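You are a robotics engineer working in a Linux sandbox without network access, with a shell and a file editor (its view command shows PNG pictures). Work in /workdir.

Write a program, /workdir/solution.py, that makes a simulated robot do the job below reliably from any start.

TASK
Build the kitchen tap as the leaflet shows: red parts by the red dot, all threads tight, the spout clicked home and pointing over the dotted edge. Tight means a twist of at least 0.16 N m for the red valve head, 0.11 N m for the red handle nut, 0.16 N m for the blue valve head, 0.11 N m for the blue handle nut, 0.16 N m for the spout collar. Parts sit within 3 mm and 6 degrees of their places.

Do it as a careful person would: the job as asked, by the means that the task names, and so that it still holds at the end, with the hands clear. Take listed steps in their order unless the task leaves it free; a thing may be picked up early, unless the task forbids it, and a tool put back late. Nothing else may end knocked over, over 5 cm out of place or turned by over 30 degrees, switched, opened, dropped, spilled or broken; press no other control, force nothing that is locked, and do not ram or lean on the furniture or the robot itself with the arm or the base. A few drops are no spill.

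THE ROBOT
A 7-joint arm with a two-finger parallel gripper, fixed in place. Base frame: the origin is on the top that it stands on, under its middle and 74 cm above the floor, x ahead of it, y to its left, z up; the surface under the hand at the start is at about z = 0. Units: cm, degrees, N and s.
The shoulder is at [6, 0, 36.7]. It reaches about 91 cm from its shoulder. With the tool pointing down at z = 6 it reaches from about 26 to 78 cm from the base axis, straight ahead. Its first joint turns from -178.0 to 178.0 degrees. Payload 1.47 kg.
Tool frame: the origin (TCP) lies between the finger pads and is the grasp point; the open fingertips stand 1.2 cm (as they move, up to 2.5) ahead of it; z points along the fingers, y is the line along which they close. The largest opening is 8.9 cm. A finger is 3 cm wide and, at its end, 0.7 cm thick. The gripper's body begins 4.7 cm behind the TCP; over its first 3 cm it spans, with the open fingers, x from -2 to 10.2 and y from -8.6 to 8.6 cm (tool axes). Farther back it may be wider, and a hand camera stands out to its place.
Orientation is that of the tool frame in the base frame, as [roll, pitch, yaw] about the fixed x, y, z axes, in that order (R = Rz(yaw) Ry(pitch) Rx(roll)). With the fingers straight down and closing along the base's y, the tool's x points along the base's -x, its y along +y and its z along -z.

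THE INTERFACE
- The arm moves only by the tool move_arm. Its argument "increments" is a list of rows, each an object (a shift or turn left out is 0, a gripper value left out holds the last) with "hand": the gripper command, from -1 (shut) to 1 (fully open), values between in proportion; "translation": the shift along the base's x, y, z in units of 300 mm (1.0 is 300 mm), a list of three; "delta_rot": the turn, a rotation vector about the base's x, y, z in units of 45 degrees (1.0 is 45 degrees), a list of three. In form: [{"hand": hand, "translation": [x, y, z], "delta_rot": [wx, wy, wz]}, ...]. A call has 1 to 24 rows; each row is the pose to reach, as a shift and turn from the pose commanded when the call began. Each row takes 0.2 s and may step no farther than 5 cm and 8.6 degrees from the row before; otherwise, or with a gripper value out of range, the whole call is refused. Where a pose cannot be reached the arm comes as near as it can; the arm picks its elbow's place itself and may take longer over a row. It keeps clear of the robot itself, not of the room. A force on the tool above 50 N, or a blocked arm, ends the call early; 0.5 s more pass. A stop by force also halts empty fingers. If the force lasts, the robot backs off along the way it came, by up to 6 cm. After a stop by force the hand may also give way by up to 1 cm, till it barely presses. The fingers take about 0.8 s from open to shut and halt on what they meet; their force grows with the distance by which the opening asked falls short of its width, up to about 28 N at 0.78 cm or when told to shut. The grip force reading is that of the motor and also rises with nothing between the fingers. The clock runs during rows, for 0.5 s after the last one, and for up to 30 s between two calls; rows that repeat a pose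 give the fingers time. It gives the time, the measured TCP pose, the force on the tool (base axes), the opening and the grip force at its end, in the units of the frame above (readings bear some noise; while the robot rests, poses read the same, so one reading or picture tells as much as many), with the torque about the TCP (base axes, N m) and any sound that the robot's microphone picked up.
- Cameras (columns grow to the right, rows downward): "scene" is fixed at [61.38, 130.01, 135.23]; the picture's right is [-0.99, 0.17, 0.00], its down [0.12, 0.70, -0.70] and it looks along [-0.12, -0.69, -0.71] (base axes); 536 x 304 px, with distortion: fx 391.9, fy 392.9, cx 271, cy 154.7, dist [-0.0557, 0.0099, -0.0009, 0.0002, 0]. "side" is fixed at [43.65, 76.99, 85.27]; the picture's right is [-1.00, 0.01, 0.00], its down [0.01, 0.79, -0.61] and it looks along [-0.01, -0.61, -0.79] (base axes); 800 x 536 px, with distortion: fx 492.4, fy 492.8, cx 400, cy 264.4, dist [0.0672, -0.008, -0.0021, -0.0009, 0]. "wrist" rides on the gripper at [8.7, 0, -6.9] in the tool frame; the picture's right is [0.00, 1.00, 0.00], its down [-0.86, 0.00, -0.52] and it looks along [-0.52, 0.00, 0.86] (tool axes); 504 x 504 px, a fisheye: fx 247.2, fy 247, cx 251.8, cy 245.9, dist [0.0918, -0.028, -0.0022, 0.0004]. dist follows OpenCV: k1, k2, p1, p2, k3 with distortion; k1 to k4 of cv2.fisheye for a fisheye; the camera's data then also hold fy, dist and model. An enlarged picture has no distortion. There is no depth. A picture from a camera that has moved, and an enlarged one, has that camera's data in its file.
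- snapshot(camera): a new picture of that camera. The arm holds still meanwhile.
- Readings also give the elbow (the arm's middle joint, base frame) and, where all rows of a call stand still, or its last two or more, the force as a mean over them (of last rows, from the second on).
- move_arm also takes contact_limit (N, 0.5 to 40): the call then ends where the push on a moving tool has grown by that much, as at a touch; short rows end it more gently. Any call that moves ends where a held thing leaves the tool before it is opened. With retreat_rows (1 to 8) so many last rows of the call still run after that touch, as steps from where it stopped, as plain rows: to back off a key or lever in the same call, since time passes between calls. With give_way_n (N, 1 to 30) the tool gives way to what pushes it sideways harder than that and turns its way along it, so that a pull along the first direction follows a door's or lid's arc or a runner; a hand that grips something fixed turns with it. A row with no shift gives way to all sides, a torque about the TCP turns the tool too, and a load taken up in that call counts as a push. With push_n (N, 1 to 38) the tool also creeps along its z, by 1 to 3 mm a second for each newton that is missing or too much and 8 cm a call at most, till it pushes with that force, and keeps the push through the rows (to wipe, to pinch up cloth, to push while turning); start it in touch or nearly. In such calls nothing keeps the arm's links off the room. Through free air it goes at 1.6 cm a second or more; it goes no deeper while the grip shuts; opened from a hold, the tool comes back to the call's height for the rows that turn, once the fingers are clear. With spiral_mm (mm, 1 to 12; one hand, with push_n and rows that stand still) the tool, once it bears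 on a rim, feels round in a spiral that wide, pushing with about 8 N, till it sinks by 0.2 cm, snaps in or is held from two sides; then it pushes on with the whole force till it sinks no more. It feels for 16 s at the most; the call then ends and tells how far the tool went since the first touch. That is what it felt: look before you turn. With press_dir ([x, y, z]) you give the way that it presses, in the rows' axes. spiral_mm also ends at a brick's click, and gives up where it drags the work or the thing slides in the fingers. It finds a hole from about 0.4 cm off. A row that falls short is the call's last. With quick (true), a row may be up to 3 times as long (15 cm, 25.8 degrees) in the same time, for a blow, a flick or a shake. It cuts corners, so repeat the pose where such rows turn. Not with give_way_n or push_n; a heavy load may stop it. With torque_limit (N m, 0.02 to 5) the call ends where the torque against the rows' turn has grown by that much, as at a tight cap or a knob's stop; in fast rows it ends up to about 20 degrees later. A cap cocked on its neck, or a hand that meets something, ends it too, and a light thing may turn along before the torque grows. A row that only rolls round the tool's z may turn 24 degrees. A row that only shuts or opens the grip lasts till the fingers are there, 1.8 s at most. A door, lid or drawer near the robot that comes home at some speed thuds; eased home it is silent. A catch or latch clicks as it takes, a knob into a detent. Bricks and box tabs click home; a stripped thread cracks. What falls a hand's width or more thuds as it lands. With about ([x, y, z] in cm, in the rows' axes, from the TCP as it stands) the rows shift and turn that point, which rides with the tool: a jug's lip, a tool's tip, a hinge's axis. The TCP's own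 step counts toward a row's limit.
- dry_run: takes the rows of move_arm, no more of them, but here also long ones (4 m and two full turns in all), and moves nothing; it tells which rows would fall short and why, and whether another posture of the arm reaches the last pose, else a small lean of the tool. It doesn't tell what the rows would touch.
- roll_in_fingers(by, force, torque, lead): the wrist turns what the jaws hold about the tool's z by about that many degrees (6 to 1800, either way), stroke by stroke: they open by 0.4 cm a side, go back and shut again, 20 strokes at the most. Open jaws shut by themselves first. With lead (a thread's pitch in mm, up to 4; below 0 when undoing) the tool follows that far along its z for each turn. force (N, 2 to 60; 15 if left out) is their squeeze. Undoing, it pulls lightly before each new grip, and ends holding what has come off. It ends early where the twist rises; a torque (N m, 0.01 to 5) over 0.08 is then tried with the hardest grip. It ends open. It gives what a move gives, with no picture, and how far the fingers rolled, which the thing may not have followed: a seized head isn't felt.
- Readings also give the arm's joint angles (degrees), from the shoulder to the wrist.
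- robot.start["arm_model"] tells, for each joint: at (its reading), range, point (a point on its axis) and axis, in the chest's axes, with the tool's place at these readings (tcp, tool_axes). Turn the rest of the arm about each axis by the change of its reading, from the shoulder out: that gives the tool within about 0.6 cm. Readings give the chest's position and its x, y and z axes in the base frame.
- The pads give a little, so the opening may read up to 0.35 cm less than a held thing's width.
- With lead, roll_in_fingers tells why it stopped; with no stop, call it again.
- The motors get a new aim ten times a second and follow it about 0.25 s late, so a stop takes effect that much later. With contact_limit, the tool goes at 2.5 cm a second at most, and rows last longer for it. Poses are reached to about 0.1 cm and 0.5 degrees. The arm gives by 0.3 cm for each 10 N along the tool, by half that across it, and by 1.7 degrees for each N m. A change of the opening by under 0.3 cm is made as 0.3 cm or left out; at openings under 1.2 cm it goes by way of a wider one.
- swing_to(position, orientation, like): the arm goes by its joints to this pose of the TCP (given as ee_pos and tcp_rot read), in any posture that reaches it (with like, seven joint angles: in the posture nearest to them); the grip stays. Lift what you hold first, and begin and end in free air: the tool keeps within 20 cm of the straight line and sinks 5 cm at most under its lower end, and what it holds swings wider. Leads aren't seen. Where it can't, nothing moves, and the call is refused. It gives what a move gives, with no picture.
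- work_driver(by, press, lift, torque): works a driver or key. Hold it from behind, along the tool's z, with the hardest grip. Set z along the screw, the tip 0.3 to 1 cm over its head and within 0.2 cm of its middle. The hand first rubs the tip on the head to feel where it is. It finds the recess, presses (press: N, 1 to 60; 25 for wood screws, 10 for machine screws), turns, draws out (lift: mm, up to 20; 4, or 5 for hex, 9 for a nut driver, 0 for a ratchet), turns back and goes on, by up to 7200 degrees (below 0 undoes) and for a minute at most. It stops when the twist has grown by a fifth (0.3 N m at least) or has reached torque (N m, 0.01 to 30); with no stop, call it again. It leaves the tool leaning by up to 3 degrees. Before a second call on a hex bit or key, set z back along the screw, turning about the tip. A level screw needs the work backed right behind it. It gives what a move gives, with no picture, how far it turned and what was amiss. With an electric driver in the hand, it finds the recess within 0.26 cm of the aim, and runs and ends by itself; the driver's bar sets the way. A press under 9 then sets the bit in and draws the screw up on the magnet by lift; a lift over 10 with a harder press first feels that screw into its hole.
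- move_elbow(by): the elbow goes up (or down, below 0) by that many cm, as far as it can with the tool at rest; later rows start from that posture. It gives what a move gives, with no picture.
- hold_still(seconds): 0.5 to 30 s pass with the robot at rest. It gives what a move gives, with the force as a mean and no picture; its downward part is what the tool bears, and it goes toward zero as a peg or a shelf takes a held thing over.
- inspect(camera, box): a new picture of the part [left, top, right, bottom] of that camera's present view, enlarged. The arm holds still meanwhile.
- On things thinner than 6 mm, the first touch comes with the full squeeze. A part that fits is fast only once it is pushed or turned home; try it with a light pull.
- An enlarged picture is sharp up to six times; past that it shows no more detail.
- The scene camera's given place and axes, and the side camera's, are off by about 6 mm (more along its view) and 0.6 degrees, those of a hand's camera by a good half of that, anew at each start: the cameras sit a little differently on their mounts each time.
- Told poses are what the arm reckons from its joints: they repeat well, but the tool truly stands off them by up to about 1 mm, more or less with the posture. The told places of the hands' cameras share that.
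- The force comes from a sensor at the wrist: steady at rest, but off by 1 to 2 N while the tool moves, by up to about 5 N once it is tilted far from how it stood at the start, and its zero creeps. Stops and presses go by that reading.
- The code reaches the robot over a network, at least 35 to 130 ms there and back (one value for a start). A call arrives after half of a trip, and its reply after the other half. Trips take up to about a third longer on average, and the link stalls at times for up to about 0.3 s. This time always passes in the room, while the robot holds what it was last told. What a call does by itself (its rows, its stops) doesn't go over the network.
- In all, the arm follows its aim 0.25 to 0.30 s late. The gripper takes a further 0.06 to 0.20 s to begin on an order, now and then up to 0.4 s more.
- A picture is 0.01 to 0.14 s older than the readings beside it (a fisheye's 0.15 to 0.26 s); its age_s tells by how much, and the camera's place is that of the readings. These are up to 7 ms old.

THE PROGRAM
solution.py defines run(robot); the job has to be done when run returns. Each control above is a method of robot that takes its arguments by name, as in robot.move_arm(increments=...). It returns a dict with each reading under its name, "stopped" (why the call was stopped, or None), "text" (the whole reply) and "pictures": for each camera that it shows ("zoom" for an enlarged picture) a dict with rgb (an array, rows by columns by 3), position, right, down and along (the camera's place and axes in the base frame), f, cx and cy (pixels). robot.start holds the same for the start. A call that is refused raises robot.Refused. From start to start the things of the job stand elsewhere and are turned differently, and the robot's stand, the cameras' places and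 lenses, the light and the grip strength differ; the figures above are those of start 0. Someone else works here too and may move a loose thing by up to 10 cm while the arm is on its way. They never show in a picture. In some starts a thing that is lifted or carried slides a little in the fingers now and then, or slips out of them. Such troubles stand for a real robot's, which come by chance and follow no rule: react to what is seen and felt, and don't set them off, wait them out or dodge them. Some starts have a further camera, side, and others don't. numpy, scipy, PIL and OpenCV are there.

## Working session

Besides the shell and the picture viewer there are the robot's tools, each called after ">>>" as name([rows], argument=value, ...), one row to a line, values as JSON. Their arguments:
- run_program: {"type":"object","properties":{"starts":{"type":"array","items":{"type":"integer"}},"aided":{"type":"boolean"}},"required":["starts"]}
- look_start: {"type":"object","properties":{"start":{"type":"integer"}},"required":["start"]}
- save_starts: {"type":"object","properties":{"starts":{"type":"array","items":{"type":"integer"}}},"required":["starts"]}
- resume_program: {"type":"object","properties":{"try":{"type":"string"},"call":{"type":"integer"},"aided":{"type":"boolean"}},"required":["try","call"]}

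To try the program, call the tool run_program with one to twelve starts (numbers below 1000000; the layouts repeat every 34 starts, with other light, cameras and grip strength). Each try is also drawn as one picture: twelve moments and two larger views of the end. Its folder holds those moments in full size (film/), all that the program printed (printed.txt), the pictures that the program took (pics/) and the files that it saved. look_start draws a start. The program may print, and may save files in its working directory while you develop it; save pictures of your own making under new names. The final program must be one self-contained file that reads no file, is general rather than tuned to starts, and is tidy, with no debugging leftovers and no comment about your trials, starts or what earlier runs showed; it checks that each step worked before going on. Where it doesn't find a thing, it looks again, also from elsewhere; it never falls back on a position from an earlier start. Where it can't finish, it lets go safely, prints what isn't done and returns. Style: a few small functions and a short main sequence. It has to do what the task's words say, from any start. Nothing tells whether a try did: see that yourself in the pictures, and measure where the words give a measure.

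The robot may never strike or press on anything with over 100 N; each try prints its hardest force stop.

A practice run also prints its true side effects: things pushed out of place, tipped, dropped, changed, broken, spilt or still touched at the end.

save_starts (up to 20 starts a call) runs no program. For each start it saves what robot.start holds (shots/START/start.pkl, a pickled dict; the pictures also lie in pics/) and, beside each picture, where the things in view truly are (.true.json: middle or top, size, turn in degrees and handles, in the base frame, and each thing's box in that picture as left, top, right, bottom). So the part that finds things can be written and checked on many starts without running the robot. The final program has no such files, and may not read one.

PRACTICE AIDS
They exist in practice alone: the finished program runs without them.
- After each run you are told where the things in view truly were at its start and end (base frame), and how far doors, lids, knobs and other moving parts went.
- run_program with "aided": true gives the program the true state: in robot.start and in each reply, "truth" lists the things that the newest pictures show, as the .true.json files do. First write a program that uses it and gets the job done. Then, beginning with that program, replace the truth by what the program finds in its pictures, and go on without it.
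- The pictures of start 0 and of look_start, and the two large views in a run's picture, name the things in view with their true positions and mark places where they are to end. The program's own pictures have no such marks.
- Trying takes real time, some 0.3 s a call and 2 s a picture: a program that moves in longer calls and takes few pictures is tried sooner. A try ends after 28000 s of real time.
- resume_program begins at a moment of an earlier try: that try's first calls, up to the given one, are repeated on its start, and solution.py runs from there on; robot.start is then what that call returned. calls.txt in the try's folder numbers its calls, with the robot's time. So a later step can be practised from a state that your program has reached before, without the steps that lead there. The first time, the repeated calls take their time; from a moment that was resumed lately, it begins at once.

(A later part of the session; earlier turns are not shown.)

```bash
cd /workdir && cat src/p4*
```

```text
# ---------------------------------------------------------------- finding things

MAP_CELL, MAP_SIZE = 0.25, 560
ON_TABLE = (2, 2, 0.001, 0.001, 0.001, 5)


def top_view(view, image, frame):
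    """The picture as a map of the frame's x-y plane, and which cells of the map it shows."""
    plane = inverse(view.pose) @ frame @ shift(-FLAT * MAP_CELL * MAP_SIZE / 2)
    lens = np.array([[view.f, 0, view.centre[0]], [0, view.f, view.centre[1]], [0, 0, 1]])
    matrix = lens @ (plane[:3, [0, 1, 3]] * [MAP_CELL, MAP_CELL, 1])
    image, shown = (cv2.warpPerspective(source, matrix, (MAP_SIZE, MAP_SIZE), flags=cv2.WARP_INVERSE_MAP | 1)
                    for source in (image, cv2.erode(np.float32(view.clear), np.ones((9, 9)))))
    cells = np.arange(MAP_SIZE)
    ahead = matrix[2, 0] * cells + matrix[2, 1] * cells[:, None] + matrix[2, 2] > 0
    return image, (shown > 0.99) & ahead


def mosaic(views, measure, frame):
    """The mean of a measure of the pictures, as a map; nearer views count for more."""
    total, count = np.zeros((2, MAP_SIZE, MAP_SIZE), np.float32)
    for view in views:
        image, shown = top_view(view, measure(view), frame)
        total, count = total + image * shown / view.pixel, count + shown / view.pixel
    return np.float32(total / np.maximum(count, 1e-6))


def peaks(values, apart, count, least=0.0):
    """The places of a map's highest peaks."""
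    size = 2 * int(apart / MAP_CELL) + 1
    rows, columns = np.nonzero((values == cv2.dilate(values, np.ones((size, size)))) & (values > least))
    best = np.argsort(-values[rows, columns])[:count]
    return np.column_stack([(np.column_stack([columns[best], rows[best]]) - MAP_SIZE / 2) * MAP_CELL, best * 0])


def cell_of(place):
    return tuple(np.clip(np.round(place[..., 1::-1] / MAP_CELL + MAP_SIZE / 2), 0, MAP_SIZE - 1).astype(int).T)


def tints(view):
    logs = view.logs()
    return logs[..., 0] - logs[..., 1], logs[..., 1] - logs[..., 2]


def darker_wood(view):
    warm, yellow = tints(view)
    return np.clip((warm - 0.7 * yellow + 0.06) / 0.16, 0, 1) * np.clip(warm / 0.1 - 1, 0, 1)


def paper(view):
    warm, yellow = tints(view)
    return np.clip((0.6 - abs(warm + yellow)) / 0.4, 0, 1.3) * np.clip(view.logs()[..., 1] - 3.5, 0, 1)


def blue_cloth(view):
    return colours(view.logs())[BLUE]


def unrest(view):
    """High where edges run in all directions, which wood grain and shadows do not."""
    down, right = np.gradient(np.log(blur(np.float32(view.rgb), 0.1 / view.pixel) + 50), axis=(0, 1))
    xx, yy, xy = ((a * b).sum(-1) for a, b in ((right, right), (down, down), (right, down)))
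    scale = 1 / (xx + yy + (0.7 * view.pixel) ** 2)
    xx, yy, xy = (blur(product * scale, 0.8 / view.pixel) for product in (xx, yy, xy))
    return np.sqrt(np.maximum(xx + yy - np.hypot(xx - yy, 2 * xy), 0))


def tap_in(view):
    """The body's pose by its red and its blue dot, and how well it fits."""
    frame = shift([*view.eye[:2], DECK])
    logs, shown = top_view(view, view.logs(), frame)
    warm, yellow = logs[..., 0] - logs[..., 1], logs[..., 1] - logs[..., 2]
    shown = cv2.erode(np.uint8(shown), np.ones((9, 9)))
    reds, blues = (peaks((blur(tint, 1.5) - blur(tint, 5)) * shown, 2, 12, 0.01) + [*view.eye[:2], 0]
                   for tint in (warm - 0.5 * yellow, -warm - yellow))
    results = [(None, 0)]
    for red, blue in itertools.product(reds, blues):
        if abs(norm(red - blue) - 2 * DOT[0]) < 1.2:
            pose = shift((red + blue) / 2) @ turn(Z, heading(red - blue)) @ shift(-Y * DOT[1])
            pose, score = fit(SHAPES["deck"], pose, [view], (0.8, 0.4, 0.2), ON_TABLE)
            results.append((pose, score * view.shows(carry(pose, SHAPES["deck"].edges[:, :3])).mean()))
    return max(results, key=lambda result: result[1])


def patches(values, frame, half, count):
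    """Poses of the rectangles of this half size that stand out most from what lies before and beside them."""
    cells = grid(*[np.arange(-120, 121) * MAP_CELL] * 2, [0]).reshape(241, 241, 3).swapaxes(0, 1)
    best, spins = np.zeros((2, MAP_SIZE, MAP_SIZE), np.float32)
    for spin in range(-30, 31, 2):
        own = local(turn(Z, spin), cells)[..., :2]
        beyond = (abs(own) - half).max(-1)
        inner, outer = (beyond < 0) & (beyond > -2.5), (beyond > 0) & (beyond < 2.5) & (own[..., 1] > -half[1])
        score = cv2.filter2D(values, -1, np.float32(inner / inner.sum() - outer / outer.sum()))
        best, spins = np.maximum(best, score), np.where(score > best, spin, spins)
    return [frame @ shift(place) @ turn(Z, spins[cell_of(place)]) for place in peaks(best, 20, count, 0.2)]


def rise_of(name, tilt):
    """How far a part's middle lies over its lowest point."""
    return max(r * np.sin(np.radians(tilt)) - z * np.cos(np.radians(tilt)) for r, z, *_ in SHAPES[name].profile)


def lowest_of(thing):
    return thing.pose[2, 3] - rise_of(thing.name, tilt_of(thing.pose))


def lies_on_tap(thing):
    return thing.name != "spout" and lowest_of(thing) > DECK - 0.7


def resting(name, floors, tilts):
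    """The ways in which a part may stand, lean or lie over the origin, on floors of these heights."""
    poses = []
    for tilt in tilts:
        upright, flat = tilt % 180 == 0, rise_of(name, 0) < rise_of(name, 90)
        bearings = [0] if upright else range(0, 360, 45 if flat and tilt in KINDS[name].tilts else 15)
        spins = range(0, 90, 10 if upright else 23) if name == "handle" else [0]
        floor, bearing, spin = grid(list(floors), bearings, spins).T
        poses += [*shift(np.outer(floor + rise_of(name, tilt), Z)) @ turn(Z, bearing) @ turn(Y, tilt) @ turn(Z, spin)]
    return np.array(poses)


def refine(shape, pose, views, reach, swing):
    """The best pose within this reach and swing of the given one, and how well it fits."""
    spins = grid(*[np.linspace(-swing, swing, 5)] * 2, [0] if shape.round_about_z else [-swing / 2, 0, swing / 2])
    offsets = grid(*[np.linspace(-reach, reach, 9)] * 3)
    found = search(shape, pose @ turn(spins), offsets[norm(offsets) <= reach * 1.1], views, 1)
    return fit(shape, found[0][0], views, (0.15, 0.08, 0.05))


def views_of(points, views, count=3):
    """The sharpest few of the views that show the points, from directions well apart if there are such."""
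    showing = [view for view in views if view.shows(points).mean() > 0.85]
    for least in (9, 3):
        chosen = []
        for view in sorted(showing, key=lambda view: norm(view.eye - points[0]) / view.f):
            if all(angle_between(view.eye - points[0], other.eye - points[0]) > least for other in chosen):
                chosen.append(view)
        if len(chosen) > 1:
            break
    return chosen[:count]


def evidence(thing, by_chance=0.1):
    """A large outline is less likely than a small one to fit by chance, and flat parts seldom lie on their side."""
    size = norm(SHAPES[thing.name].walls[:, [2, 6]]).max()
    unusual = tilt_of(thing.pose) > 60 and thing.name != "spout" and rise_of(thing.name, 0) < rise_of(thing.name, 90)
    return (thing.score * (0.8 if unusual else 1) - by_chance) * np.sqrt(size)


def overlaps(thing, obstacles):
    """Whether the middle of the thing lies in or close to an obstacle."""
    balls = thing.balls()
    return (distances(obstacles, balls[:, :3]) < 0.4 * balls[:, 3]).any()


def pierces(thing, obstacles):
    """Whether the outside of the thing reaches well into an obstacle."""
    cores = [box(pose, np.maximum(half - 0.3, 0), max(corner - 0.3, 0)) for pose, half, corner in obstacles]
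    return (distances(cores, thing.hull()[:, :3]) == 0).any()


def spout_in(views, boards):
    """The spout, standing in its block on one of the boards."""
    stems = []
    for board, offset in itertools.product(boards, grid(*[np.arange(-12, 13, 3)] * 2, [-SHAPES["spout"].foot])):
        pose = board @ shift(offset)
        near = views_of(place_of(pose) + np.outer([-9, -4, 1, 6], Z), views, 4)
        stems += [(*search(SHAPES["stem"], pose[None], disc(2.1, 0.15), near, 1)[0], near)] if len(near) > 1 else []
    found = [spout_at(place_of(pose), 0.75, near) for pose, _, near in sorted(stems, key=lambda stem: -stem[1])[:16]]
    return max(found, key=lambda thing: thing.score, default=None)


def spout_at(place, reach, views):
    """The spout, standing with its bow at about this place; its weight makes it lean a little towards its outlet."""
    spin, lean = grid(np.arange(0, 360, 3), [0, 2]).T
    found = search(SHAPES["spout"], shift(place) @ turn(Z, spin) @ turn(Y, lean), disc(reach, 0.15), views, 2)
    fits = [fit(SHAPES["spout"], pose, views, (0.5, 0.3, 0.15, 0.08, 0.05), (1, 1, 0.1, 2, 2, 10)) for pose, _ in found]
    return Thing("spout", *max(fits, key=lambda result: result[1]))


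def spout_in_hand(view, pose):
    """How the spout has swung between the fingers, by the two thin dark seals at its foot, and how clear they are."""
    swing, sway = grid(np.arange(-12, 12, 0.1), np.arange(-2.4, 2.5, 0.15)).T
    pivot = shift(Z * 1.5)
    poses = pivot @ turn(pose[:3, 0], sway) @ turn(Y, swing) @ inverse(pivot) @ pose
    arc = turn(Z, heading(local(pose, view.eye)) + np.arange(-60, 61, 6))[:, :3, 0] * 0.85
    below, on, above = (np.array([view.sample(carry(poses, arc + Z * (height + step))).mean(-1) for height in SEALS])
                        for step in (-0.2, 0, 0.2))
    scores = saturate(np.minimum(below, above) - on).mean(-1).min(0)
    return poses[scores.argmax()], scores.max()


STAND = [box(shift([-0.5, 4.25, 8.5]), (13.7, 17.45, 1.5)), box(shift([-0.5, 4.25, 5]), (13.2, 13, 5)),
         cylinder(shift(X * 6), 7, 10, 40), cylinder(shift([-10, 17, 0]), 5, 10, 100)]


class Bench:
    """What is known of the table: the tap, the fixtures round it, and the parts."""

    def __init__(self, tap):
        self.tap, self.boards, self.rails = tap, [], []
        self.holder, self.block = None, None  # how the spout stands in its block, and the block
        self.loose, self.doubtful, self.fitted = [], [], []
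        self.strays = set()  # the names of parts that may have fallen, and may lean anywhere
        self.floors = [box(tap @ shift([0, 1.14, DECK / 2]), (13.5, 6, DECK / 2))]
        self.fixtures, self.surveys = list(STAND), 0
        for side in (BLUE_SIDE, MIDDLE, RED_SIDE):
            self.fixtures += [cylinder(self.socket(side), 1.45, DECK, 7), cylinder(self.socket(side), 1.15, 7, MOUTH)]

    def socket(self, side):
        return self.tap @ shift(X * side * SOCKET_PITCH)

    def seat(self, name, side):
        return self.socket(side) @ shift(Z * (KINDS[name].seat - SHAPES[name].foot)) @ turn(Z, 90)

    def obstacles(self, without=None):
        things = [thing for thing in self.loose + self.fitted if thing is not without]
        return self.floors + self.rails + self.fixtures + obstacles_of(things)

    def wanted(self):
        """How many of each part are not yet on the tap."""
        if any(t.pose[2, 3] < 0 for t in self.fitted): return collections.Counter([n for n, _ in LEAFLET[len(self.fitted):]] + [t.name for t in self.fitted if t.pose[2, 3] < 0])  #D
        return collections.Counter(name for name, _ in LEAFLET[len(self.fitted):])

    def floor_heights(self, points):
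        heights = np.zeros(len(points))
        for pose, half, _ in self.floors + self.rails:
            over = (abs(local(pose, points)) < half)[:, :2].all(1)
            heights[over] = np.maximum(heights[over], pose[2, 3] + half[2])
        return heights

    def restings(self, name, place):
        """The poses that a part may have over this place."""
        kind, floors = KINDS[name], set(self.floor_heights(place + disc(3.5, 0.5)).round(1))
        floors |= {2.0} if BOARD[2] in floors and not self.rails else set()
        poses = [resting(name, floors, kind.tilts)]
        if name in self.strays:
            perches = {floor + rise for floor in floors for rise in (0, 0.6, 1.2)}
            poses += [resting(name, perches, range(0, 90 if name == "gasket" else 181, 15))]
            if any(norm((place - place_of(self.socket(side)))[:2]) < 2.5 for side in SIDES):
                poses += [resting(name, np.arange(kind.seat, kind.entry + 0.4, 0.4), (0, 12, 24, 36))]
        return shift(place * FLAT) @ np.concatenate(poses)

    def clash(self, thing, other):
        """Whether two things cannot both be there; a stray may lean on another part or hang over it."""
        apart = norm(place_of(thing.pose - other.pose))
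        twins = thing.kind is other.kind and apart < 0.7 * thing.kind.bulk[0][0]
        if apart > 7 or twins:
            return twins
        strays = [(a, b) for a, b in ((thing, other), (other, thing)) if a.name in self.strays and a not in self.fitted]
        if strays:
            return all(pierces(a, b.obstacles()) for a, b in strays)
        return overlaps(thing, other.obstacles()) or overlaps(other, thing.obstacles())

    def has_room(self, thing):
        collides = pierces if thing.name in self.strays else overlaps
        return not (collides(thing, self.fixtures) or any(self.clash(thing, other) for other in self.fitted))

    def recognise(self, place, views, reach=2.2):
        """Which of the missing parts may lie at about this place."""
        guesses = []
        for name in sorted(self.wanted().keys() - {"spout"}):
            found = search(SHAPES[name], self.restings(name, place), disc(reach, 0.16), views, 40 if name in self.strays else 2)
            guesses += itertools.islice(filter(self.has_room, (Thing(name, *guess) for guess in found)), 2)
        things = []
        for guess in sorted(guesses, key=lambda guess: -evidence(guess, 0.3))[:4]:
            if guess.score > 0.42:
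                thing = Thing(guess.name, *refine(SHAPES[guess.name], guess.pose, views, 0.5, 8))
                things += [thing] if abs(lowest_of(thing) - lowest_of(guess)) < 0.6 and self.has_room(thing) else []
        return things

    def add_fixtures(self, views):
        """Finds the boards and the leaflet; tells whether all are there."""
        level = self.tap @ shift(Z * BOARD[2])
        boards = [fit(SHAPES["board"], pose, views, (0.4, 0.2, 0.1), ON_TABLE)[0]
                  for pose in patches(mosaic(views, darker_wood, level), level, BOARD[:2], 2)]
        feet = [foot for foot in patches(mosaic(views, paper, self.tap), self.tap, (21, 1.25), 5)
                if local(self.tap, place_of(foot))[1] < 0]
        sheets = [fit(SHAPES["leaflet"], foot @ shift(Y * 1.25), views, (1, 0.5, 0.25, 0.1), ON_TABLE) for foot in feet]
        say('sheets', [(place_of(inverse(self.tap) @ p)[:2], round(s, 2)) for p, s in sheets])  #D
        sheet, score = max(sheets, key=lambda result: result[1], default=(None, 0))
        if score < 0.18 or len(boards) < 2:
            return False
        wall = self.tap @ shift([0, local(self.tap, place_of(sheet))[1] - 30, 50])
        self.boards = boards
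        self.floors += [box(board @ shift(-Z * BOARD[2] / 2), BOARD * [1, 1, 0.5], 1.5) for board in boards]
        self.fixtures += [box(sheet @ LEAFLET_LEAN @ shift([0, -1, 15]), (21.5, 1.5, 15.5)), box(wall, (100, 10, 50)),
                          box(sheet @ shift([0, -10, 2]), (21.5, 8, 2)), box(sheet @ shift([0, -14, 8]), (21.5, 4, 8))]
        return True

    def add_spout(self, views):
        """Finds the spout and the block that it stands in; tells whether they are there."""
        spout = spout_in(views, self.boards)
        say('spout', spout.score)  #D
        if spout is None or spout.score < 0.3:
            return False
        block = shift(place_of(spout.pose @ shift(Z * -12)) * FLAT + Z * 3) @ turn(Z, heading(spout.pose[:3, 0]))
        self.fixtures = [fixture for fixture in self.fixtures if fixture is not self.block]
        self.holder, self.block = spout.pose, box(block, (2.3, 2.3, 1.7))
        self.fixtures.append(self.block)
        self.loose.append(spout)
        return True

    def named(self, name):
        return [thing for thing in self.loose if thing.name == name]

    def find_rails(self):
        """Gaskets that lie above a board lie on a rail along it."""
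        rails = []
        for board in self.boards:
            places = [local(board, place_of(thing.pose)) for thing in self.named("gasket")]
            across = [place[1] for place in places if (abs(place[:2]) < BOARD[:2]).all() and place[2] > 0.5]
            rails += [box(board @ shift([0, np.median(across), 0.4]), (11.7, 0.55, 0.4))] if across else []
        return rails

    def restless_places(self, views):
        """Places where something may lie, the likeliest first; a stray may also lie on the tap."""
        level = self.tap @ shift(Z * 1.5)
        interest = mosaic(views, unrest, level) * (blur(mosaic(views, blue_cloth, level), 10) < 0.25)
        cells = grid(np.arange(-56, 56, 0.5), np.arange(-24, 44, 0.5), [0])
        places = carry(level, cells[np.argsort(-interest[cell_of(cells)])[:len(cells) // 2]])
        places = places[(distances(self.fixtures, places) > 0.7) & (distances(self.fixtures, places + Z * 6) > 0)]
        deck = carry(self.tap, grid(np.arange(-12, 13, 3), [-3, 0, 3, 6], [DECK]))
        return np.vstack([deck, places]) if self.strays & self.wanted().keys() else places

    def list_parts(self, views):
        """Works through the restless places till all parts are surely found."""
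        places, guesses, sure = self.restless_places(views), [], []
        spout, on_deck = self.named("spout"), (places[:, 2] > 3).sum()
        for count in range(-on_deck, 80):
            if len(places) == 0 or (len(sure) == self.wanted().total() and count > 2 * len(sure) + 4):
                break
            near = views_of(places[0] + disc(2.5, 2.5), views)
            guesses += self.recognise(places[0], near) if len(near) > 1 else []
            self.loose = spout + self.likeliest(guesses)
            sure = [thing for thing in self.loose if evidence(thing) > 0.24]
            places = places[(norm(places - places[0]) > 2.3) & (distances(obstacles_of(sure), places) > 0.8)]
        self.rails = self.rails or self.find_rails()
        self.doubtful = [guess for guess in sorted(guesses, key=lambda guess: -evidence(guess))
                         if evidence(guess) > 0.05 and not any(self.clash(guess, thing) for thing in sure)]
        say('places', count, [(t.name, local(self.tap, place_of(t.pose)).round(1).tolist(), int(tilt_of(t.pose)), round(t.score, 2)) for t in self.loose])  #D

    def likeliest(self, guesses):
        """The best of the guesses that go together, no more of a kind than the leaflet has."""
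        wanted, chosen = self.wanted(), []
        for guess in sorted(guesses, key=lambda guess: -evidence(guess)):
            if wanted[guess.name] > 0 and evidence(guess) > 0.1 and not any(self.clash(guess, other) for other in chosen):
                wanted[guess.name] -= 1
                chosen.append(guess)
        return chosen

    def note(self, thing):
        """Lists a thing, and strikes out what cannot be there as well."""
        self.loose = [other for other in self.loose
                      if other is not thing and (other.name == "spout" or not self.clash(thing, other))] + [thing]
```

```bash
cd /workdir && cat src/p5* src/p6*
```

```text
# ---------------------------------------------------------------- the arm and the room it needs

FOOT, SHOULDER_JOINT = X * 6, np.array([6, 0, 36.7])
DOWN = turn(X, 180)
WIDEST = 8.9
HANDY, HIGH = 38, 38  # a reach at which the arm turns freely, and a height above everything on the table


def fingertip(opening):
    """How far the fingertips stand ahead of the TCP."""
    return np.sqrt(5.5 ** 2 - ((opening - 1.9) / 2) ** 2) - 2.98


def hand_balls(opening):
    """Balls that fill the fingers, the hand and the wrist, with a margin that grows towards the wrist."""
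    pad, tip = opening / 2, fingertip(opening)
    half = np.vstack([
        grid(np.linspace(-1.5, 1.5, 7), [pad + 0.05], [tip], [0.01]), grid([-1.5, 0, 1.5], [pad + 0.7], [tip], [0.01]),
        grid([-0.85, 0.85], [pad + 0.65], [tip - 0.8], [0.65]),
        grid([-0.8, 0.8], [pad + 0.95], [tip - 1.8, tip - 3], [1]),
        grid([-0.5, 0.5], [pad + 1.7], [tip - 4.4], [1.5]),
        grid([0], [pad + 2.4], [-3.9], [1.9]), grid([0], [pad / 2 + 4.4], [-6.5], [2.4]),
        grid([-0.3, 2], [1.2, 3.7], [-6.7], [2.1]), grid([0.8], [2.5], [-9, -12], [3.6]),
        grid([-4.9], [1.2], [-9.5, -11.7], [2.5]), grid([6], [0.5], [-7.8, -10.5], [2]),
        grid([9.3], [0.5], [-7.8], [2.2]), grid([0], [0], [-16, -21], [6]), grid([0], [0], [-30], [10])])
    return np.vstack([half, (half * [1, -1, 1, 1])[half[:, 1] > 0]])


def polar(pose):
    """Reach, bearing and height from the arm's foot, the tool's lean (two figures) and its twist."""
    out = place_of(pose) - FOOT
    own = turn(Z, -heading(out)) @ pose @ DOWN
    lean = unit(np.cross(Z, axis_of(own))) * tilt_of(own)[..., None]
    twist = heading((turn(-lean) @ own)[..., :3, 0])
    return np.stack([norm(out[..., :2]), heading(out), out[..., 2], lean[..., 0], lean[..., 1], twist], -1)


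def from_polar(rows):
    reach, bearing, height, _, _, twist = rows.T
    out = shift(np.outer(reach, X) + np.outer(height, Z))
    return shift(FOOT) @ turn(Z, bearing) @ out @ turn(rows[:, 3:] * [1, 1, 0]) @ turn(Z, twist) @ DOWN


def high_pose(reach, bearing, twist):
    return from_polar(np.array([[reach, bearing, HIGH, 0, 0, twist]]))[0]


def effort(poses):
    """How awkward each pose is for the arm; infinite where it is surely out of reach."""
    axis = axis_of(poses)
    back = place_of(poses) - 24.7 * axis - SHOULDER_JOINT
    wrist = back - 7.6 * unit(np.cross(axis, np.cross(back * FLAT, Z) * -1))
    near, span = norm(back[..., :2]), norm(wrist)
    _, _, _, aside, inward, twist = np.moveaxis(polar(poses), -1, 0)
    cost = (np.maximum(23 - near, 0) / 2.5) ** 2 + (np.maximum(span - 61, 0) / 2) ** 2
    cost += (twist / 130) ** 4 + (twist / 200) ** 2 + (aside / 45) ** 2 + (inward / 55) ** 2
    in_reach = (near > 17) & (span > 13.8) & (span < 65.5) & (abs(twist) < 165) & (np.hypot(aside, inward) < 66)
    return np.where(in_reach, cost, np.inf)


def line(start, end, step=4.5):
    """Poses along the straight way, without the start."""
    way, spin = place_of(end) - place_of(start), turn_between(start, end)
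    count = int(max(norm(way) / step, norm(spin) / min(8, 4 * step))) + 1
    return np.array([shift(way * k / count) @ turned(start, spin * k / count) for k in range(1, count + 1)])


def arch(start, end, height, reach=None):
    """Poses along the way up to this height, round the arm's foot (at this reach, if one is given) and down."""
    corners = np.repeat([polar(start), polar(end)], 3, 0)
    corners[1:5, 2] = np.maximum(corners[1:5, 2], height)
    corners[2:4, 0] = reach or corners[2:4, 0]
    rows = []
    for a, b in zip(corners[:-1], corners[1:]):
        out, bearing, rise, *lean, twist = b - a
        length = norm(np.array([out, rise, np.radians(bearing) * max(a[0], b[0])]))
        angle = np.hypot(norm(np.array(lean)), abs(bearing + twist)) + 0.3 * min(abs(bearing), abs(twist))
        count = int(max(length / 4, angle / 6.5) + 0.99)
        rows += [a + (b - a) * k / count for k in range(1, count + 1)] + [b] * (count > 0)
    return from_polar(np.array(rows + [corners[-1]]))


def thinned(poses, count):
    """So many of the poses, without those that lie most nearly on the way between their neighbours."""
    marks = carry(poses, np.array([Z * 0, Z * -15, X * 10])).reshape(len(poses), -1)
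    kept = np.arange(len(poses))
    while len(kept) > count:
        steps = norm(np.diff(marks[kept], axis=0))
        kept = np.delete(kept, 1 + (steps[:-1] + steps[1:] - norm(marks[kept[2:]] - marks[kept[:-2]])).argmin())
    return poses[kept]


def backed(pose, distance):
    return pose @ shift(-Z * distance)


def free_way(start, end, obstacles, balls, reach=None):
    """The lowest way that keeps clear of the obstacles, and over things that may have been moved; else None."""
    ends = gaps(obstacles, np.array([start, end]), balls).min(0)
    margin, best = np.minimum(ends - 0.1, 1.5), (1.4, None)
    heights = range(HIGH if end[2, 3] > HIGH - 0.1 else 10, 50, 3)
    for height, before, after in sorted(itertools.product(heights, (0, 6, 12), (0, 6, 12)), key=sum):
        first, last = backed(start, before), backed(end, after)
        middle = arch(first, last, height, reach)
        way = np.concatenate([line(start, first)[:before], middle, line(last, end)[:after]])
        corners = np.concatenate([[start], way])
        between = shift(np.diff(place_of(corners), axis=0) / 2) @ corners[:-1]
        low = (carry(middle, balls[:, :3])[..., 2] - balls[:, 3]).min(1) < 8
        aside = [norm((place_of(middle) - place_of(pose))[:, :2]) > 3 for pose in (first, last)]
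        lack = (margin - gaps(obstacles, np.concatenate([way, between]), balls)).max() + (low & aside[0] & aside[1]).any()
        lack += 0.7 * np.isinf(effort(middle)).any()
        if lack <= 0:
            return way
        best = min(best, (lack, way), key=lambda option: option[0])
    return best[1]


def free_ways(start, end, obstacles, balls):
    """The direct way, then one that turns at a handy reach."""
    for reach in (None, HANDY):
        way = free_way(start, end, obstacles, balls, reach)
        if way is not None:
            yield way


class Arm:
    """The robot's controls in terms of poses. What it holds is kept as a thing in the tool's frame."""

    def __init__(self, robot):
        self.robot, self.asked, self.mount, self.held = robot, WIDEST, np.eye(4), None
        self.note(robot.start)
        self.aim = self.pose
        self.lens = robot.start["pictures"]["wrist"]
        self.camera = inverse(self.pose) @ View(self.lens, 1, self.mount).pose

    def note(self, reply):
        self.reply, self.opening, self.force = reply, reply["opening"], np.array(reply["force"])
        self.pose = shift(reply["ee_pos"])
        self.pose[:3, :3] = Rotation.from_euler("xyz", reply["tcp_rot"], degrees=True).as_matrix()

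    def rows(self, poses):
        return [{"hand": float(np.clip(2 * self.asked / WIDEST - 1, -1, 1)),
                 "translation": ((place_of(pose) - place_of(self.aim)) / 30).tolist(),
                 "delta_rot": (turn_between(self.aim, pose) / 45).tolist()} for pose in poses]

    def follow(self, poses, **limits):
        """Moves through the poses; tells whether the arm got through them."""
        for first in range(0, len(poses), 24):
            part = poses[first:first + 24]
            self.note(self.robot.move_arm(increments=self.rows(part), **limits))
            short = self.reply["stopped"] or "out of reach" in self.reply["text"]
            self.aim = self.pose if short else part[-1]
            if short:
                say('    short', self.reply['stopped'], extra(self.reply)) if not limits else 0  #D
                return False
        return True

    def can_follow(self, way):
        """Whether a dry run gets along these poses."""
        try:
            reply = self.robot.dry_run(increments=self.rows(thinned(np.concatenate([[self.aim], way]), 25)[1:]))
        except self.robot.Refused:
            say('    dry refused')  #D
            return False
        say('    dry', self.reply['joint angles'], polar(way[-1]).round(), str(reply["would fall short"])[:150]) if "would fall short" in reply else 0  #D
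        return "would fall short" not in reply

    def balls(self):
        return np.vstack([hand_balls(self.opening), *([self.held.hull()] if self.held else [])])

    def way_to(self, pose, obstacles):
        """A free way that a dry run bears out, or None."""
        return next(filter(self.can_follow, free_ways(self.aim, pose, obstacles, self.balls())), None)

    def go(self, pose, step=4.5, **limits):
        """Moves straight; a stop for a part that comes away from open fingers is no reason to stay."""
        arrived = self.follow(line(self.aim, pose, step), **limits)
        if not self.held and "left the tool" in (self.reply["stopped"] or ""):
            return self.follow(line(self.aim, pose, step), **limits)
        return arrived

    def feel_to(self, pose):
        """Moves slowly; tells whether it got there without a touch."""
        return self.go(pose, 0.35, contact_limit=4)

    def travel(self, pose, obstacles, way=None):
        """Goes to the pose by the given or a free way; if there is none from here, by way of the usual posture."""
        way = self.way_to(pose, obstacles) if way is None else way
        if way is None:
            self.rise(*polar(pose)[[0, 1, 5]], obstacles)
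            way = self.way_to(pose, obstacles)
        if way is None or not self.follow(way):
            self.settle()
            raise Trouble("the arm did not get there")
        if abs(self.reply["joint angles"][2]) > 25:
            self.note(self.robot.move_elbow(by=30))
        self.settle()

    def rise(self, reach, bearing, twist, obstacles):
        """Takes the hand to a place above everything on the table, and the arm to its usual posture."""
        pose = high_pose(np.clip(reach, 32, 60), bearing, np.clip(twist, -90, 90))
        way = self.way_to(pose, obstacles)
        if way is None or not self.follow(way):
            self.back_out(obstacles)
            self.swing([pose, high_pose(HANDY + 7, polar(self.aim)[1], 0), high_pose(HANDY + 7, bearing, 0)])
            way = self.way_to(pose, obstacles)
            if way is None or not self.follow(way):
                raise Trouble("the arm did not get above the table")
        if self.is_wound():
            self.swing([pose])
        self.settle()

    def back_out(self, obstacles):
        """Gains height step by step, whichever way the arm can, before it goes by its joints."""
        balls = self.balls()
        for _ in range(8):
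            if (carry(self.aim, balls[:, :3])[:, 2] - balls[:, 3]).min() > 25:
                return
            reach, bearing = polar(self.aim)[:2]
            out = turn(Z, bearing)[:3, 0] * np.clip((45 - reach) / 2, -5, 5)
            margin = np.minimum(gaps(obstacles, self.aim, balls) - 0.1, 0.5)
            ways = [line(self.aim, shift(step) @ self.aim, 1.5)
                    for step in (out + Z * 5, Z * 5, -5 * axis_of(self.aim), out + Z, out * 2)]
            way = next((way for way in ways if (gaps(obstacles, way, balls) > margin).all() and self.can_follow(way)), None)
            if way is None or not self.follow(way):
                break
        if self.pose[2, 3] < 18:
            raise Trouble("the arm did not get above the table")

    def trim(self, pose):
        """Takes out what is left of the way to a pose that the arm was sent to."""
        for _ in range(2):
            if norm(place_of(pose - self.pose)) > 0.04 or norm(turn_between(self.pose, pose)) > 0.3:
                self.go(pose @ inverse(self.pose) @ self.aim)

    def is_wound(self):
        """Whether the elbow hangs aside, or the wrist has turned over."""
        _, _, elbow, _, wrist, bend, _ = self.reply["joint angles"]
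        return abs(elbow) > 25 or abs(wrist) > 70 or bend < 10

    def swing(self, poses):
        """Goes by the joints to the first high pose that it can, with the elbow up and the wrist straight."""
        for pose in poses:
            _, bearing, _, _, _, twist = polar(pose)
            angles = Rotation.from_matrix(pose[:3, :3]).as_euler("xyz", True)
            say('  swing from', self.reply['joint angles'])  #D
            with contextlib.suppress(self.robot.Refused):
                self.note(self.robot.swing_to(position=place_of(pose).tolist(), orientation=angles.tolist(),
                                              like=[bearing, -10, 0, 120, 0, 70, -twist]))
                self.aim = self.pose
                say('  swung to', self.reply['joint angles'], self.reply['stopped'])  #D
                return

    def is_holding(self):
        return self.opening > 0.2 and self.reply["grasp_force"] > 3

    def settle(self):
        self.note(self.robot.hold_still(seconds=0.5))

    def set_opening(self, opening):
        if opening != self.asked:
            self.asked = opening
            self.follow([self.aim])

    def unwind(self):
        """Rolls the wrist back towards the middle of its range."""
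        angle = -self.reply["joint angles"][6]
        self.follow(self.aim @ turn(Z, np.linspace(0, angle, int(abs(angle) / 20) + 2)[1:]))

    def sees(self, poses, target, within):
        """Whether, from these poses, the target lies near the picture's middle and not below the fingers."""
        camera = poses @ self.camera
        seen = np.einsum("...i,...ij", target - place_of(camera), camera[..., :3, :3])
        off = angle_between(seen, Z)
        return (off < within) & (off * unit(seen[..., :2])[..., 1] < within / 3.5)

    def look(self, target, radius):
        """An enlarged picture of a ball round the target."""
        seen = local(self.pose @ self.camera, target)
        off = np.radians(angle_between(seen, Z))
        middle = unit(seen[:2]) * off * (1 + self.lens["dist"][0] * off ** 2 + self.lens["dist"][1] * off ** 4)
        middle = middle * self.lens["f"] + [self.lens["cx"], self.lens["cy"]]
        half = max(42, self.lens["f"] * np.arctan(radius / norm(seen)))
        size = np.array(self.lens["rgb"].shape[1::-1])
        middle = np.clip(middle, half, size - half)
        reply = self.robot.inspect(camera="wrist", box=[int(v) for v in (*(middle - half), *(middle + half))])
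        balls = hand_balls(self.opening)
        hand = np.column_stack([carry(self.pose, balls[:, :3]), balls[:, 3]])[balls[:, 2] > -7]
        return View(reply["pictures"]["zoom"], norm(seen), self.mount, hand)


# ---------------------------------------------------------------- looking round

STATIONS = np.array([(-52, 6, 0), (-40, 21, 0), (-36, -5, 0), (-19, 3, 0), (0, 0, 0), (19, 3, 0), (36, -5, 0),
                     (38, 24, 0), (52, 6, 0)])


def measure_tap(arm, tap):
    """Fits the tap, and how the camera truly sits on the hand, to close pictures from four sides."""
    decks, sockets = [], []
    arm.rise(*polar(tap)[:2], 0, STAND)
    for twist, lean, distance in ((0, 0, 23), (-85, 15, 21), (85, -15, 21), (0, 0, 14)):
        pose = turn(Z, polar(tap)[1] + twist) @ turn(Y, lean) @ DOWN
        eye = place_of(tap) + Z * MOUTH - pose[:3, :3] @ [-0.35, 0, 0.94] * distance
        arm.travel(shift(eye - place_of(pose @ arm.camera)) @ pose, Bench(tap).obstacles())
        arm.settle()
        decks.append(arm.look(place_of(tap) + Z * DECK, 15))
        sockets += [arm.look(place_of(Bench(tap).socket(side)) + Z * SHOULDER, 4.5) for side in (-1, 0, 1)]
    tap, _ = fit(SHAPES["deck"], tap, decks, (1, 0.7, 0.4, 0.2, 0.15), ON_TABLE, True)
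    for view in sockets:
        view.pose = view.told @ inverse(decks[0].told) @ decks[0].pose
    tap, score = fit(SHAPES["sockets"], tap, sockets, (0.2, 0.15, 0.1, 0.06, 0.04, 0.04), ON_TABLE, True)
    say('tap', place_of(tap), heading(tap[:3, 0]), score)  #D
    return tap, inverse(sockets[0].told) @ sockets[0].pose, score


def find_tap(arm):
    for reach, bearing in itertools.product((38, 55, 30), (0, 35, -35, 70, -70, 110, -110)):
        try:
            arm.rise(reach, bearing, 0, STAND)
            tap, score = tap_in(arm.look(place_of(arm.pose) * FLAT, 26))
            say('tap seen', score)  #D
            if score > 0.28:
                tap, mount, score = measure_tap(arm, tap)
                if score > 0.35:
                    arm.mount = mount
                    return tap
        except Trouble as trouble:
            print("Looking on for the tap:", trouble)
    raise Trouble("the tap's body is nowhere to be seen")


def overview(arm, bench, targets):
    """Pictures of the targets (place and radius) from a row of viewpoints, which differ from one time to the next."""
    along, across, twist = ((0, 3, 0), (8, 14, 25), (-8, -4, -25))[bench.surveys % 3]
    bench.surveys += 1
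    stations = carry(bench.tap, STATIONS + [along, across, 0])
    stations = stations[np.argsort(heading(stations - FOOT) * -np.sign(polar(arm.pose)[1] or 1))]
    views = []
    for station in stations:
        arm.rise(norm(station - FOOT) + 2, heading(station - FOOT), twist, bench.obstacles())
        views += [arm.look(place, radius) for place, radius in targets if arm.sees(arm.pose, place, 50)]
    return views


def survey(arm, bench):
    """Looks over the whole table and lists the loose parts anew."""
    tiles = [(place, 18) for place in carry(bench.tap, grid([-40, -14, 14, 40], [-4, 22], [0]))]
    sides = [(place, 21) for place in carry(bench.tap, grid([-32, 32], [5], [10]))]
    arm.set_opening(WIDEST)
    for _ in range(3):
        views = overview(arm, bench, tiles + ([] if bench.named("spout") else sides))
        keep_views(views, bench)  #D
        if (bench.boards or bench.add_fixtures(views)) and (bench.named("spout") or bench.add_spout(views)):
            return bench.list_parts(views)
    raise Trouble("the boards, the leaflet and the spout are not all to be seen")


def viewpoints(arm, target, distance, slant, obstacles):
    """Handy poses with a free view of the target from about this distance and slant, the best first."""
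    reach, bearing = polar(shift(target))[:2]
    rows = grid(reach + np.arange(-20, 13, 4), bearing + np.degrees(np.arange(-12, 13, 4) / max(reach, 25)),
                target[2] + distance + np.array([-9, -5, 0, 6]), [0], [-15, 0, 15], [-80, -40, 0, 40, 80])
    poses = from_polar(rows[rows[:, 0] > 10])
    rays = place_of(poses @ arm.camera) - target
    cost = effort(poses) + ((norm(rays) - distance) / 4) ** 2 + ((angle_between(rays, Z) - slant) / 15) ** 2
    cost += abs(polar(poses)[:, 5]) / 60
    order = np.argsort(np.where(arm.sees(poses, target, 35), cost, np.inf))[:500]
    poses, rays = poses[order[cost[order] < 30]], rays[order[cost[order] < 30]]
    sight = distances(obstacles, target + unit(rays)[:, None] * np.arange(4, 26)[:, None]).min(1) > 1.2
    clear = (gaps(obstacles, poses, hand_balls(WIDEST)).min(1) > 1.5) & arm.sees(poses, target, 35)
    return [*poses[clear & sight], *poses[clear & ~sight]]


def close_views(arm, bench, thing, count=2):
    """Pictures of a thing from different sides; the spout's bow must show in them."""
    target, radius = place_of(thing.pose), 5.5
    if thing.name == "spout":
        target, radius = carry(thing.pose, np.array([[4, 0, -2]]))[0], 12
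    if arm.is_wound():
        arm.rise(*polar(shift(target))[:2], 0, bench.obstacles())
    arm.set_opening(WIDEST)
    views, tried = [], []
    for pose in viewpoints(arm, target, 14 + radius, (20, 28, 38)[bench.surveys % 3], bench.obstacles(thing)):
        ray = place_of(pose @ arm.camera) - target
        if len(views) == count or len(tried) > 12:
            break
        if (gaps(thing.obstacles(), pose, hand_balls(WIDEST)).min() > 1.5
                and (thing.name != "spout" or abs(unit(ray) @ thing.pose[:3, 1]) > 0.33)
                and all(angle_between(ray, view.eye - target) > 35 for view in views)
                and all(norm(place_of(pose - other)) > 5 for other in tried)):
            tried.append(pose)
            way = arm.way_to(pose, bench.obstacles())
            if way is not None:
                arm.travel(pose, bench.obstacles(), way)
                views.append(arm.look(target, radius))
    if len(views) < 2:
        arm.rise(*polar(shift(target))[:2], 0, bench.obstacles())
        raise Trouble(f"the {thing.name} cannot be seen from close by")
    return views


def bed(bench, thing, views):
    """Takes a nearly upright part to stand flat on its floor, if the pictures bear that out."""
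    shape, pose = SHAPES[thing.name], aligned(thing.pose, Z)
    pose[2, 3] = bench.floor_heights(place_of(pose)[None])[0] - shape.foot
    if thing.name != "spout" and tilt_of(thing.pose) < 30 and abs(pose[2, 3] - thing.pose[2, 3]) < 0.7:
        pose, score = fit(shape, pose, views, (0.15, 0.08, 0.05), (1, 1, 0.02, 0.001, 0.001, 10))
        say('  bedded', tilt_of(thing.pose), place_of(pose - thing.pose), thing.score, score)  #D
        thing.pose = pose if score > 0.8 * thing.score else thing.pose


def examine(arm, bench, thing):
    """Looks closely at where a thing is thought to be, and notes what is there. Gives the pictures."""
    thing.failures += 1
    views = close_views(arm, bench, thing)
    if thing.name == "spout":
        found = [spout_at(place_of(thing.pose), 1.5, views)]
    else:
        found = bench.recognise(place_of(thing.pose), views)
    best = max(found, key=evidence, default=None)
    say('  examined', thing.name, local(bench.tap, place_of(thing.pose)), [(t.name, round(t.score, 2), int(tilt_of(t.pose)), round(norm(place_of(t.pose - thing.pose)), 2)) for t in found])  #D
    keep(views, best or thing)  #D
    bench.doubtful = [guess for guess in bench.doubtful if norm(place_of(guess.pose - thing.pose)) > 2]
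    if best is None or best.score < (0.32 if lies_on_tap(best) else 0.25):
        bench.loose.remove(thing)
    else:
        thing.name, thing.pose, thing.score = best.name, best.pose, best.score
        bed(bench, thing, views)
        bench.note(thing)
    return views


def candidates(bench, name):
    """What may be a part of this name: what is listed as one, above all on the tap, then a few doubtful guesses."""
    yield from sorted(bench.named(name), key=lambda thing: (thing.failures - 3 * lies_on_tap(thing), -thing.score))
    for _ in range(3):
        for guess in [guess for guess in bench.doubtful if guess.name == name][:1]:
            bench.loose += [guess] if guess not in bench.loose else []
            yield guess


def find(arm, bench, name):
    """A loose part of this name, with close pictures of it. Looks over the table again if need be."""
    for attempt in range(5):
        if attempt:
            print(f"Looking for the {name} again")
            bench.strays |= {name} if attempt > 1 else set()
            survey(arm, bench)
        for thing in candidates(bench, name):
            views = examine(arm, bench, thing) if thing in bench.loose else None
            if thing in bench.named(name):
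                return thing, views
    raise Lost(f"the {name} is nowhere to be seen")
```

```bash
cd /workdir && cat src/p7*
```

```text
# ---------------------------------------------------------------- choosing a hold

PLAY = 1.2  # by how much the fingers open wider than what they take


@dataclasses.dataclass
class Plan:
    hold: np.ndarray  # the tool in the part's frame
    goal: np.ndarray  # where the part is taken to
    onto_tap: bool
    way: np.ndarray = None  # the hand's way to the part


def holds_of(bench, thing):
    """The ways to hold a part, as deep as its floor allows: poses of the tool in its frame, their leans and costs."""
    spins = np.arange(45, 360, 90) if thing.name == "handle" else np.arange(0, 360, 15)
    leans = [0, *np.outer([-1, 1], [7, 14, 18, *range(22, 140 if tilt_of(thing.pose) < 120 else 180, 8)]).ravel()]
    ways = itertools.product((1, 0.5), (-1.15, -0.9, -0.5, 0, 0.5), spins, leans)
    rows = np.array([(height, depth, share, offset * np.sign(lean), spin, lean, number)
                     for share, offset, spin, lean in ways if lean or not offset
                     for number, (height, depth) in enumerate(thing.kind.grips)])
    height, depth, share, offset, spin, lean, cost = rows.T
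    holds = shift(np.outer(height + SHAPES[thing.name].foot, Z)) @ turn(Z, spin) @ turn(Y, lean) @ DOWN
    holds = holds @ shift(np.outer(offset, X) + np.outer(depth * share - fingertip(thing.kind.width), Z))
    pads = np.outer([-1, 1], thing.kind.width / 2 + np.array([0, 0.7 + PLAY / 2])).ravel()
    tips = carry(thing.pose @ holds, grid(np.linspace(-1.5, 1.5, 25), pads, [fingertip(thing.kind.width)])).reshape(-1, 3)
    sunk = np.maximum(bench.floor_heights(tips) + 0.03 - tips[:, 2], 0).reshape(len(holds), -1).max(1)
    back = sunk / np.maximum(-axis_of(thing.pose @ holds)[:, 2], 0.1)
    share = share - back / depth
    cost = np.where(share > 0.25, cost + (1 - share) ** 2 * 8 + offset ** 2 / 3, np.inf)
    return holds @ shift(np.outer(-back, Z)), lean, cost


def holds_by_bow():
    """The upright spout is held nearly over its weight, with the camera looking down along its stem."""
    leans = np.arange(0, 43, 7)
    holds = shift(place_of(spout_bend(60))) @ turn(Z, 180) @ turn(Y, leans) @ DOWN
    return backed(holds, fingertip(KINDS["spout"].width) - 1.5), leans, ((leans - 35) / 12) ** 2


def crowding(obstacles, poses, opening):
    """How little room the hand has at each pose; infinite where it would touch something."""
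    balls = hand_balls(opening)
    room = gaps(obstacles, poses, balls)
    wanted = np.where(balls[:, 3] > 0.1, 0.7, 0.05)
    return np.where(room.min(1) > 0, (np.maximum(1 - room / wanted, 0) ** 2).max(1) * 2, np.inf)


def grasps(bench, thing):
    """The holds that are in reach and have room where the thing lies: hold, lean and cost."""
    holds, leans, costs = holds_by_bow() if thing.name == "spout" else holds_of(bench, thing)
    poses = thing.pose @ holds
    costs = costs + effort(poses) + (leans / 60) ** 2
    order = np.argsort(costs)[:min(np.isfinite(costs).sum(), 2500)]
    others, everything = ([obstacle for obstacle in obstacles if distances([obstacle], place_of(thing.pose)[None], 45) < 45]
                          for obstacles in (bench.obstacles(thing), bench.obstacles()))
    for obstacles, distance, play in ((others, 0, 0), (everything, 0, PLAY), (everything, 2, PLAY), (everything, 5, PLAY)):
        costs[order] += crowding(obstacles, backed(poses[order], distance), thing.kind.width + play) / 2
        order = order[np.isfinite(costs[order])]
    return [(holds[k], leans[k], costs[k]) for k in order[np.argsort(costs[order])]]


def seats(bench, name, side):
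    """The poses in which a part may sit on the tap."""
    spins = {"spout": [0], "handle": range(0, 360, 90)}.get(name, range(0, 360, 15))
    return bench.seat(name, side) @ turn(Z, spins)


def stands(bench, thing):
    """Poses in which to set a part down on a board or the deck, with their costs.

    It rights itself from a tilt. Failing that it is laid where the hand can lean over it next time.
    """
    spots = [carry(board, grid(*[np.arange(-9, 10, 3)] * 2, [0])) for board in bench.boards]
    spots = np.vstack([*spots, carry(bench.tap, grid([-4.5, 4.5], [4.2], [DECK]))])
    radius, foot = thing.kind.bulk[0][0], SHAPES[thing.name].foot
    room = distances(bench.rails + bench.fixtures + obstacles_of(t for t in bench.loose + bench.fitted if t is not thing),
                     spots + Z * 0.5, 9) - radius
    costs = effort(shift(spots + Z * 3) @ turn(Z, heading(spots - FOOT)) @ DOWN) * 3 + np.maximum(4 - room, 0)
    costs += (norm(spots - place_of(thing.pose)) + norm(spots - place_of(bench.tap))) / 30
    best = [k for k in np.argsort(costs) if room[k] > 1 and costs[k] < 12][:20]
    number, bearing = grid(best, np.arange(0, 360, 15)).astype(int).T
    frames, toppling = shift(spots[number]) @ turn(Z, bearing), np.degrees(np.arctan(-radius / foot))
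    lying = frames @ shift(Z * radius) @ turn(Y, -90)
    again = [lying @ turn(Y, 46) @ DOWN @ turn(Z, twist) @ shift(-Z * 1.5) for twist in (0, 180)]
    again = np.min([effort(pose) + crowding(bench.obstacles(thing), backed(pose, 1.5), 2 * radius + PLAY) for pose in again], 0)
    laying = 14 + again + np.where(room[number] + radius + foot > 1, 0, np.inf)
    ways = [(toppling * k / 4, 0, k * k) for k in range(4)] + [(90, 0, laying), (90, 0.6, laying + 3), (105, 0.3, laying + 3)]
    ways += [(0, 0.6, 2)] if toppling > 50 else []
    return (np.vstack([frames @ shift(Z * (rise_of(thing.name, tilt) + drop)) @ turn(Y, -tilt) for tilt, drop, _ in ways]),
            np.hstack([costs[number] + cost for _, _, cost in ways]))


def best_goals(bench, thing, hold, poses, costs):
    """Of these goals for the part, the few best for this hold, with their costs."""
    costs, width = costs + effort(poses @ hold), thing.kind.width
    order = np.nonzero(np.isfinite(costs))[0]
    costs[order] += crowding(bench.floors, poses[order] @ hold, width) / 4
    order = np.argsort(costs)[:min(np.isfinite(costs).sum(), 100)]
    obstacles = bench.obstacles(thing)
    for distance, play in ((0, 0), (0, PLAY), (4, PLAY)):
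        costs[order] += crowding(obstacles, backed(poses[order] @ hold, distance), width + play) / 2
        order = order[np.isfinite(costs[order])]
    return [(costs[k], poses[k]) for k in order[np.argsort(costs[order])][:3]]


def plans_onto_tap(bench, thing, options, side):
    """A part goes straight onto the tap only if it stands upright, and a threaded one only if it is held upright."""
    kind = thing.kind
    most_lean = 60 if thing.name == "spout" else 0 if kind.twist else 25
    lift = shift(Z * (kind.caught - kind.seat) * 0.5)
    goals = seats(bench, thing.name, side)
    for hold, lean, cost in [grasp for grasp in options if abs(grasp[1]) <= most_lean and tilt_of(thing.pose) < 6][:60]:
        for further, goal in best_goals(bench, thing, hold, lift @ goals, np.zeros(len(goals))):
            yield cost + 2 * further + abs(lean) / 10, Plan(hold, inverse(lift) @ goal, True)


def plans_to_stand(bench, thing, options):
    goals, known = stands(bench, thing), {}
    for hold, _, cost in options:
        own = turn(Z, -heading(hold[:3, 0] / 1000 - axis_of(hold)))
        key = tuple((own @ hold).round(1).ravel())
        if key not in known and len(known) < 400 and sum(map(bool, known.values())) < 40:
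            known[key] = best_goals(bench, thing, own @ hold, *goals)
        for further, goal in known.get(key, ()):
            yield cost + further, Plan(hold, goal @ own, False)


def lifted(thing, pose):
    """The tool's pose once the thing has come free of where it was."""
    return shift(axis_of(thing.pose) * 5 if thing.name == "spout" else Z) @ pose


def above(kind):
    """From how high over its seat a part is lowered."""
    return shift(Z * (kind.entry + 1.2 - kind.seat))


def rehearse(arm, bench, thing, plan):
    """Makes a dry run of the way to the part and the way on to its goal; tells how many of the two can be gone."""
    pick, put, there = thing.pose @ plan.hold, plan.goal @ plan.hold, []
    if not arm.held:
        approach = line(backed(pick, 5), pick)
        ways = free_ways(arm.aim, backed(pick, 5), bench.obstacles(), arm.balls())
        plan.way = next((way for way in ways if arm.can_follow([*way, *approach])), None)
        if plan.way is None:
            return 0
        there = [*plan.way, *approach]
    start, end = lifted(thing, pick), (above(thing.kind) if plan.onto_tap else shift(Z * 1.5)) @ put
    balls = np.vstack([hand_balls(thing.kind.width), Thing(thing.name, inverse(plan.hold)).hull()])
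    return 1 + any(arm.can_follow([*there, start, *way, put]) for way in free_ways(start, end, bench.obstacles(thing), balls))


def first_feasible(arm, bench, thing, plans):
    """The cheapest plan that a dry run bears out."""
    failed = []
    for _, plan in sorted(plans, key=lambda option: option[0]):
        stops = np.array([thing.pose @ plan.hold, plan.goal @ plan.hold])
        if len(failed) < 20 and all(norm(turn_between(stops[:len(other)], other)).max() > 10 for other in failed):
            legs = rehearse(arm, bench, thing, plan)
            if legs == 2:
                return plan
            failed.append(stops[:legs + 1])
    return None


def plan_for(arm, bench, thing, side=None):
    """How to take a part onto the tap, or else to where it can be taken anew; None if there is no room for that."""
    arm.set_opening(thing.kind.width + PLAY)
    options = grasps(bench, thing)
    for attempt in range(2 if options else 0):
        if attempt:
            arm.rise(*polar(thing.pose)[:2], 0, bench.obstacles())
        plan = first_feasible(arm, bench, thing, plans_onto_tap(bench, thing, options, side)) if side in SIDES else None
        if plan is None and thing.name != "spout":
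            plan = first_feasible(arm, bench, thing, plans_to_stand(bench, thing, options))
        if plan:
            return plan
    return None
```

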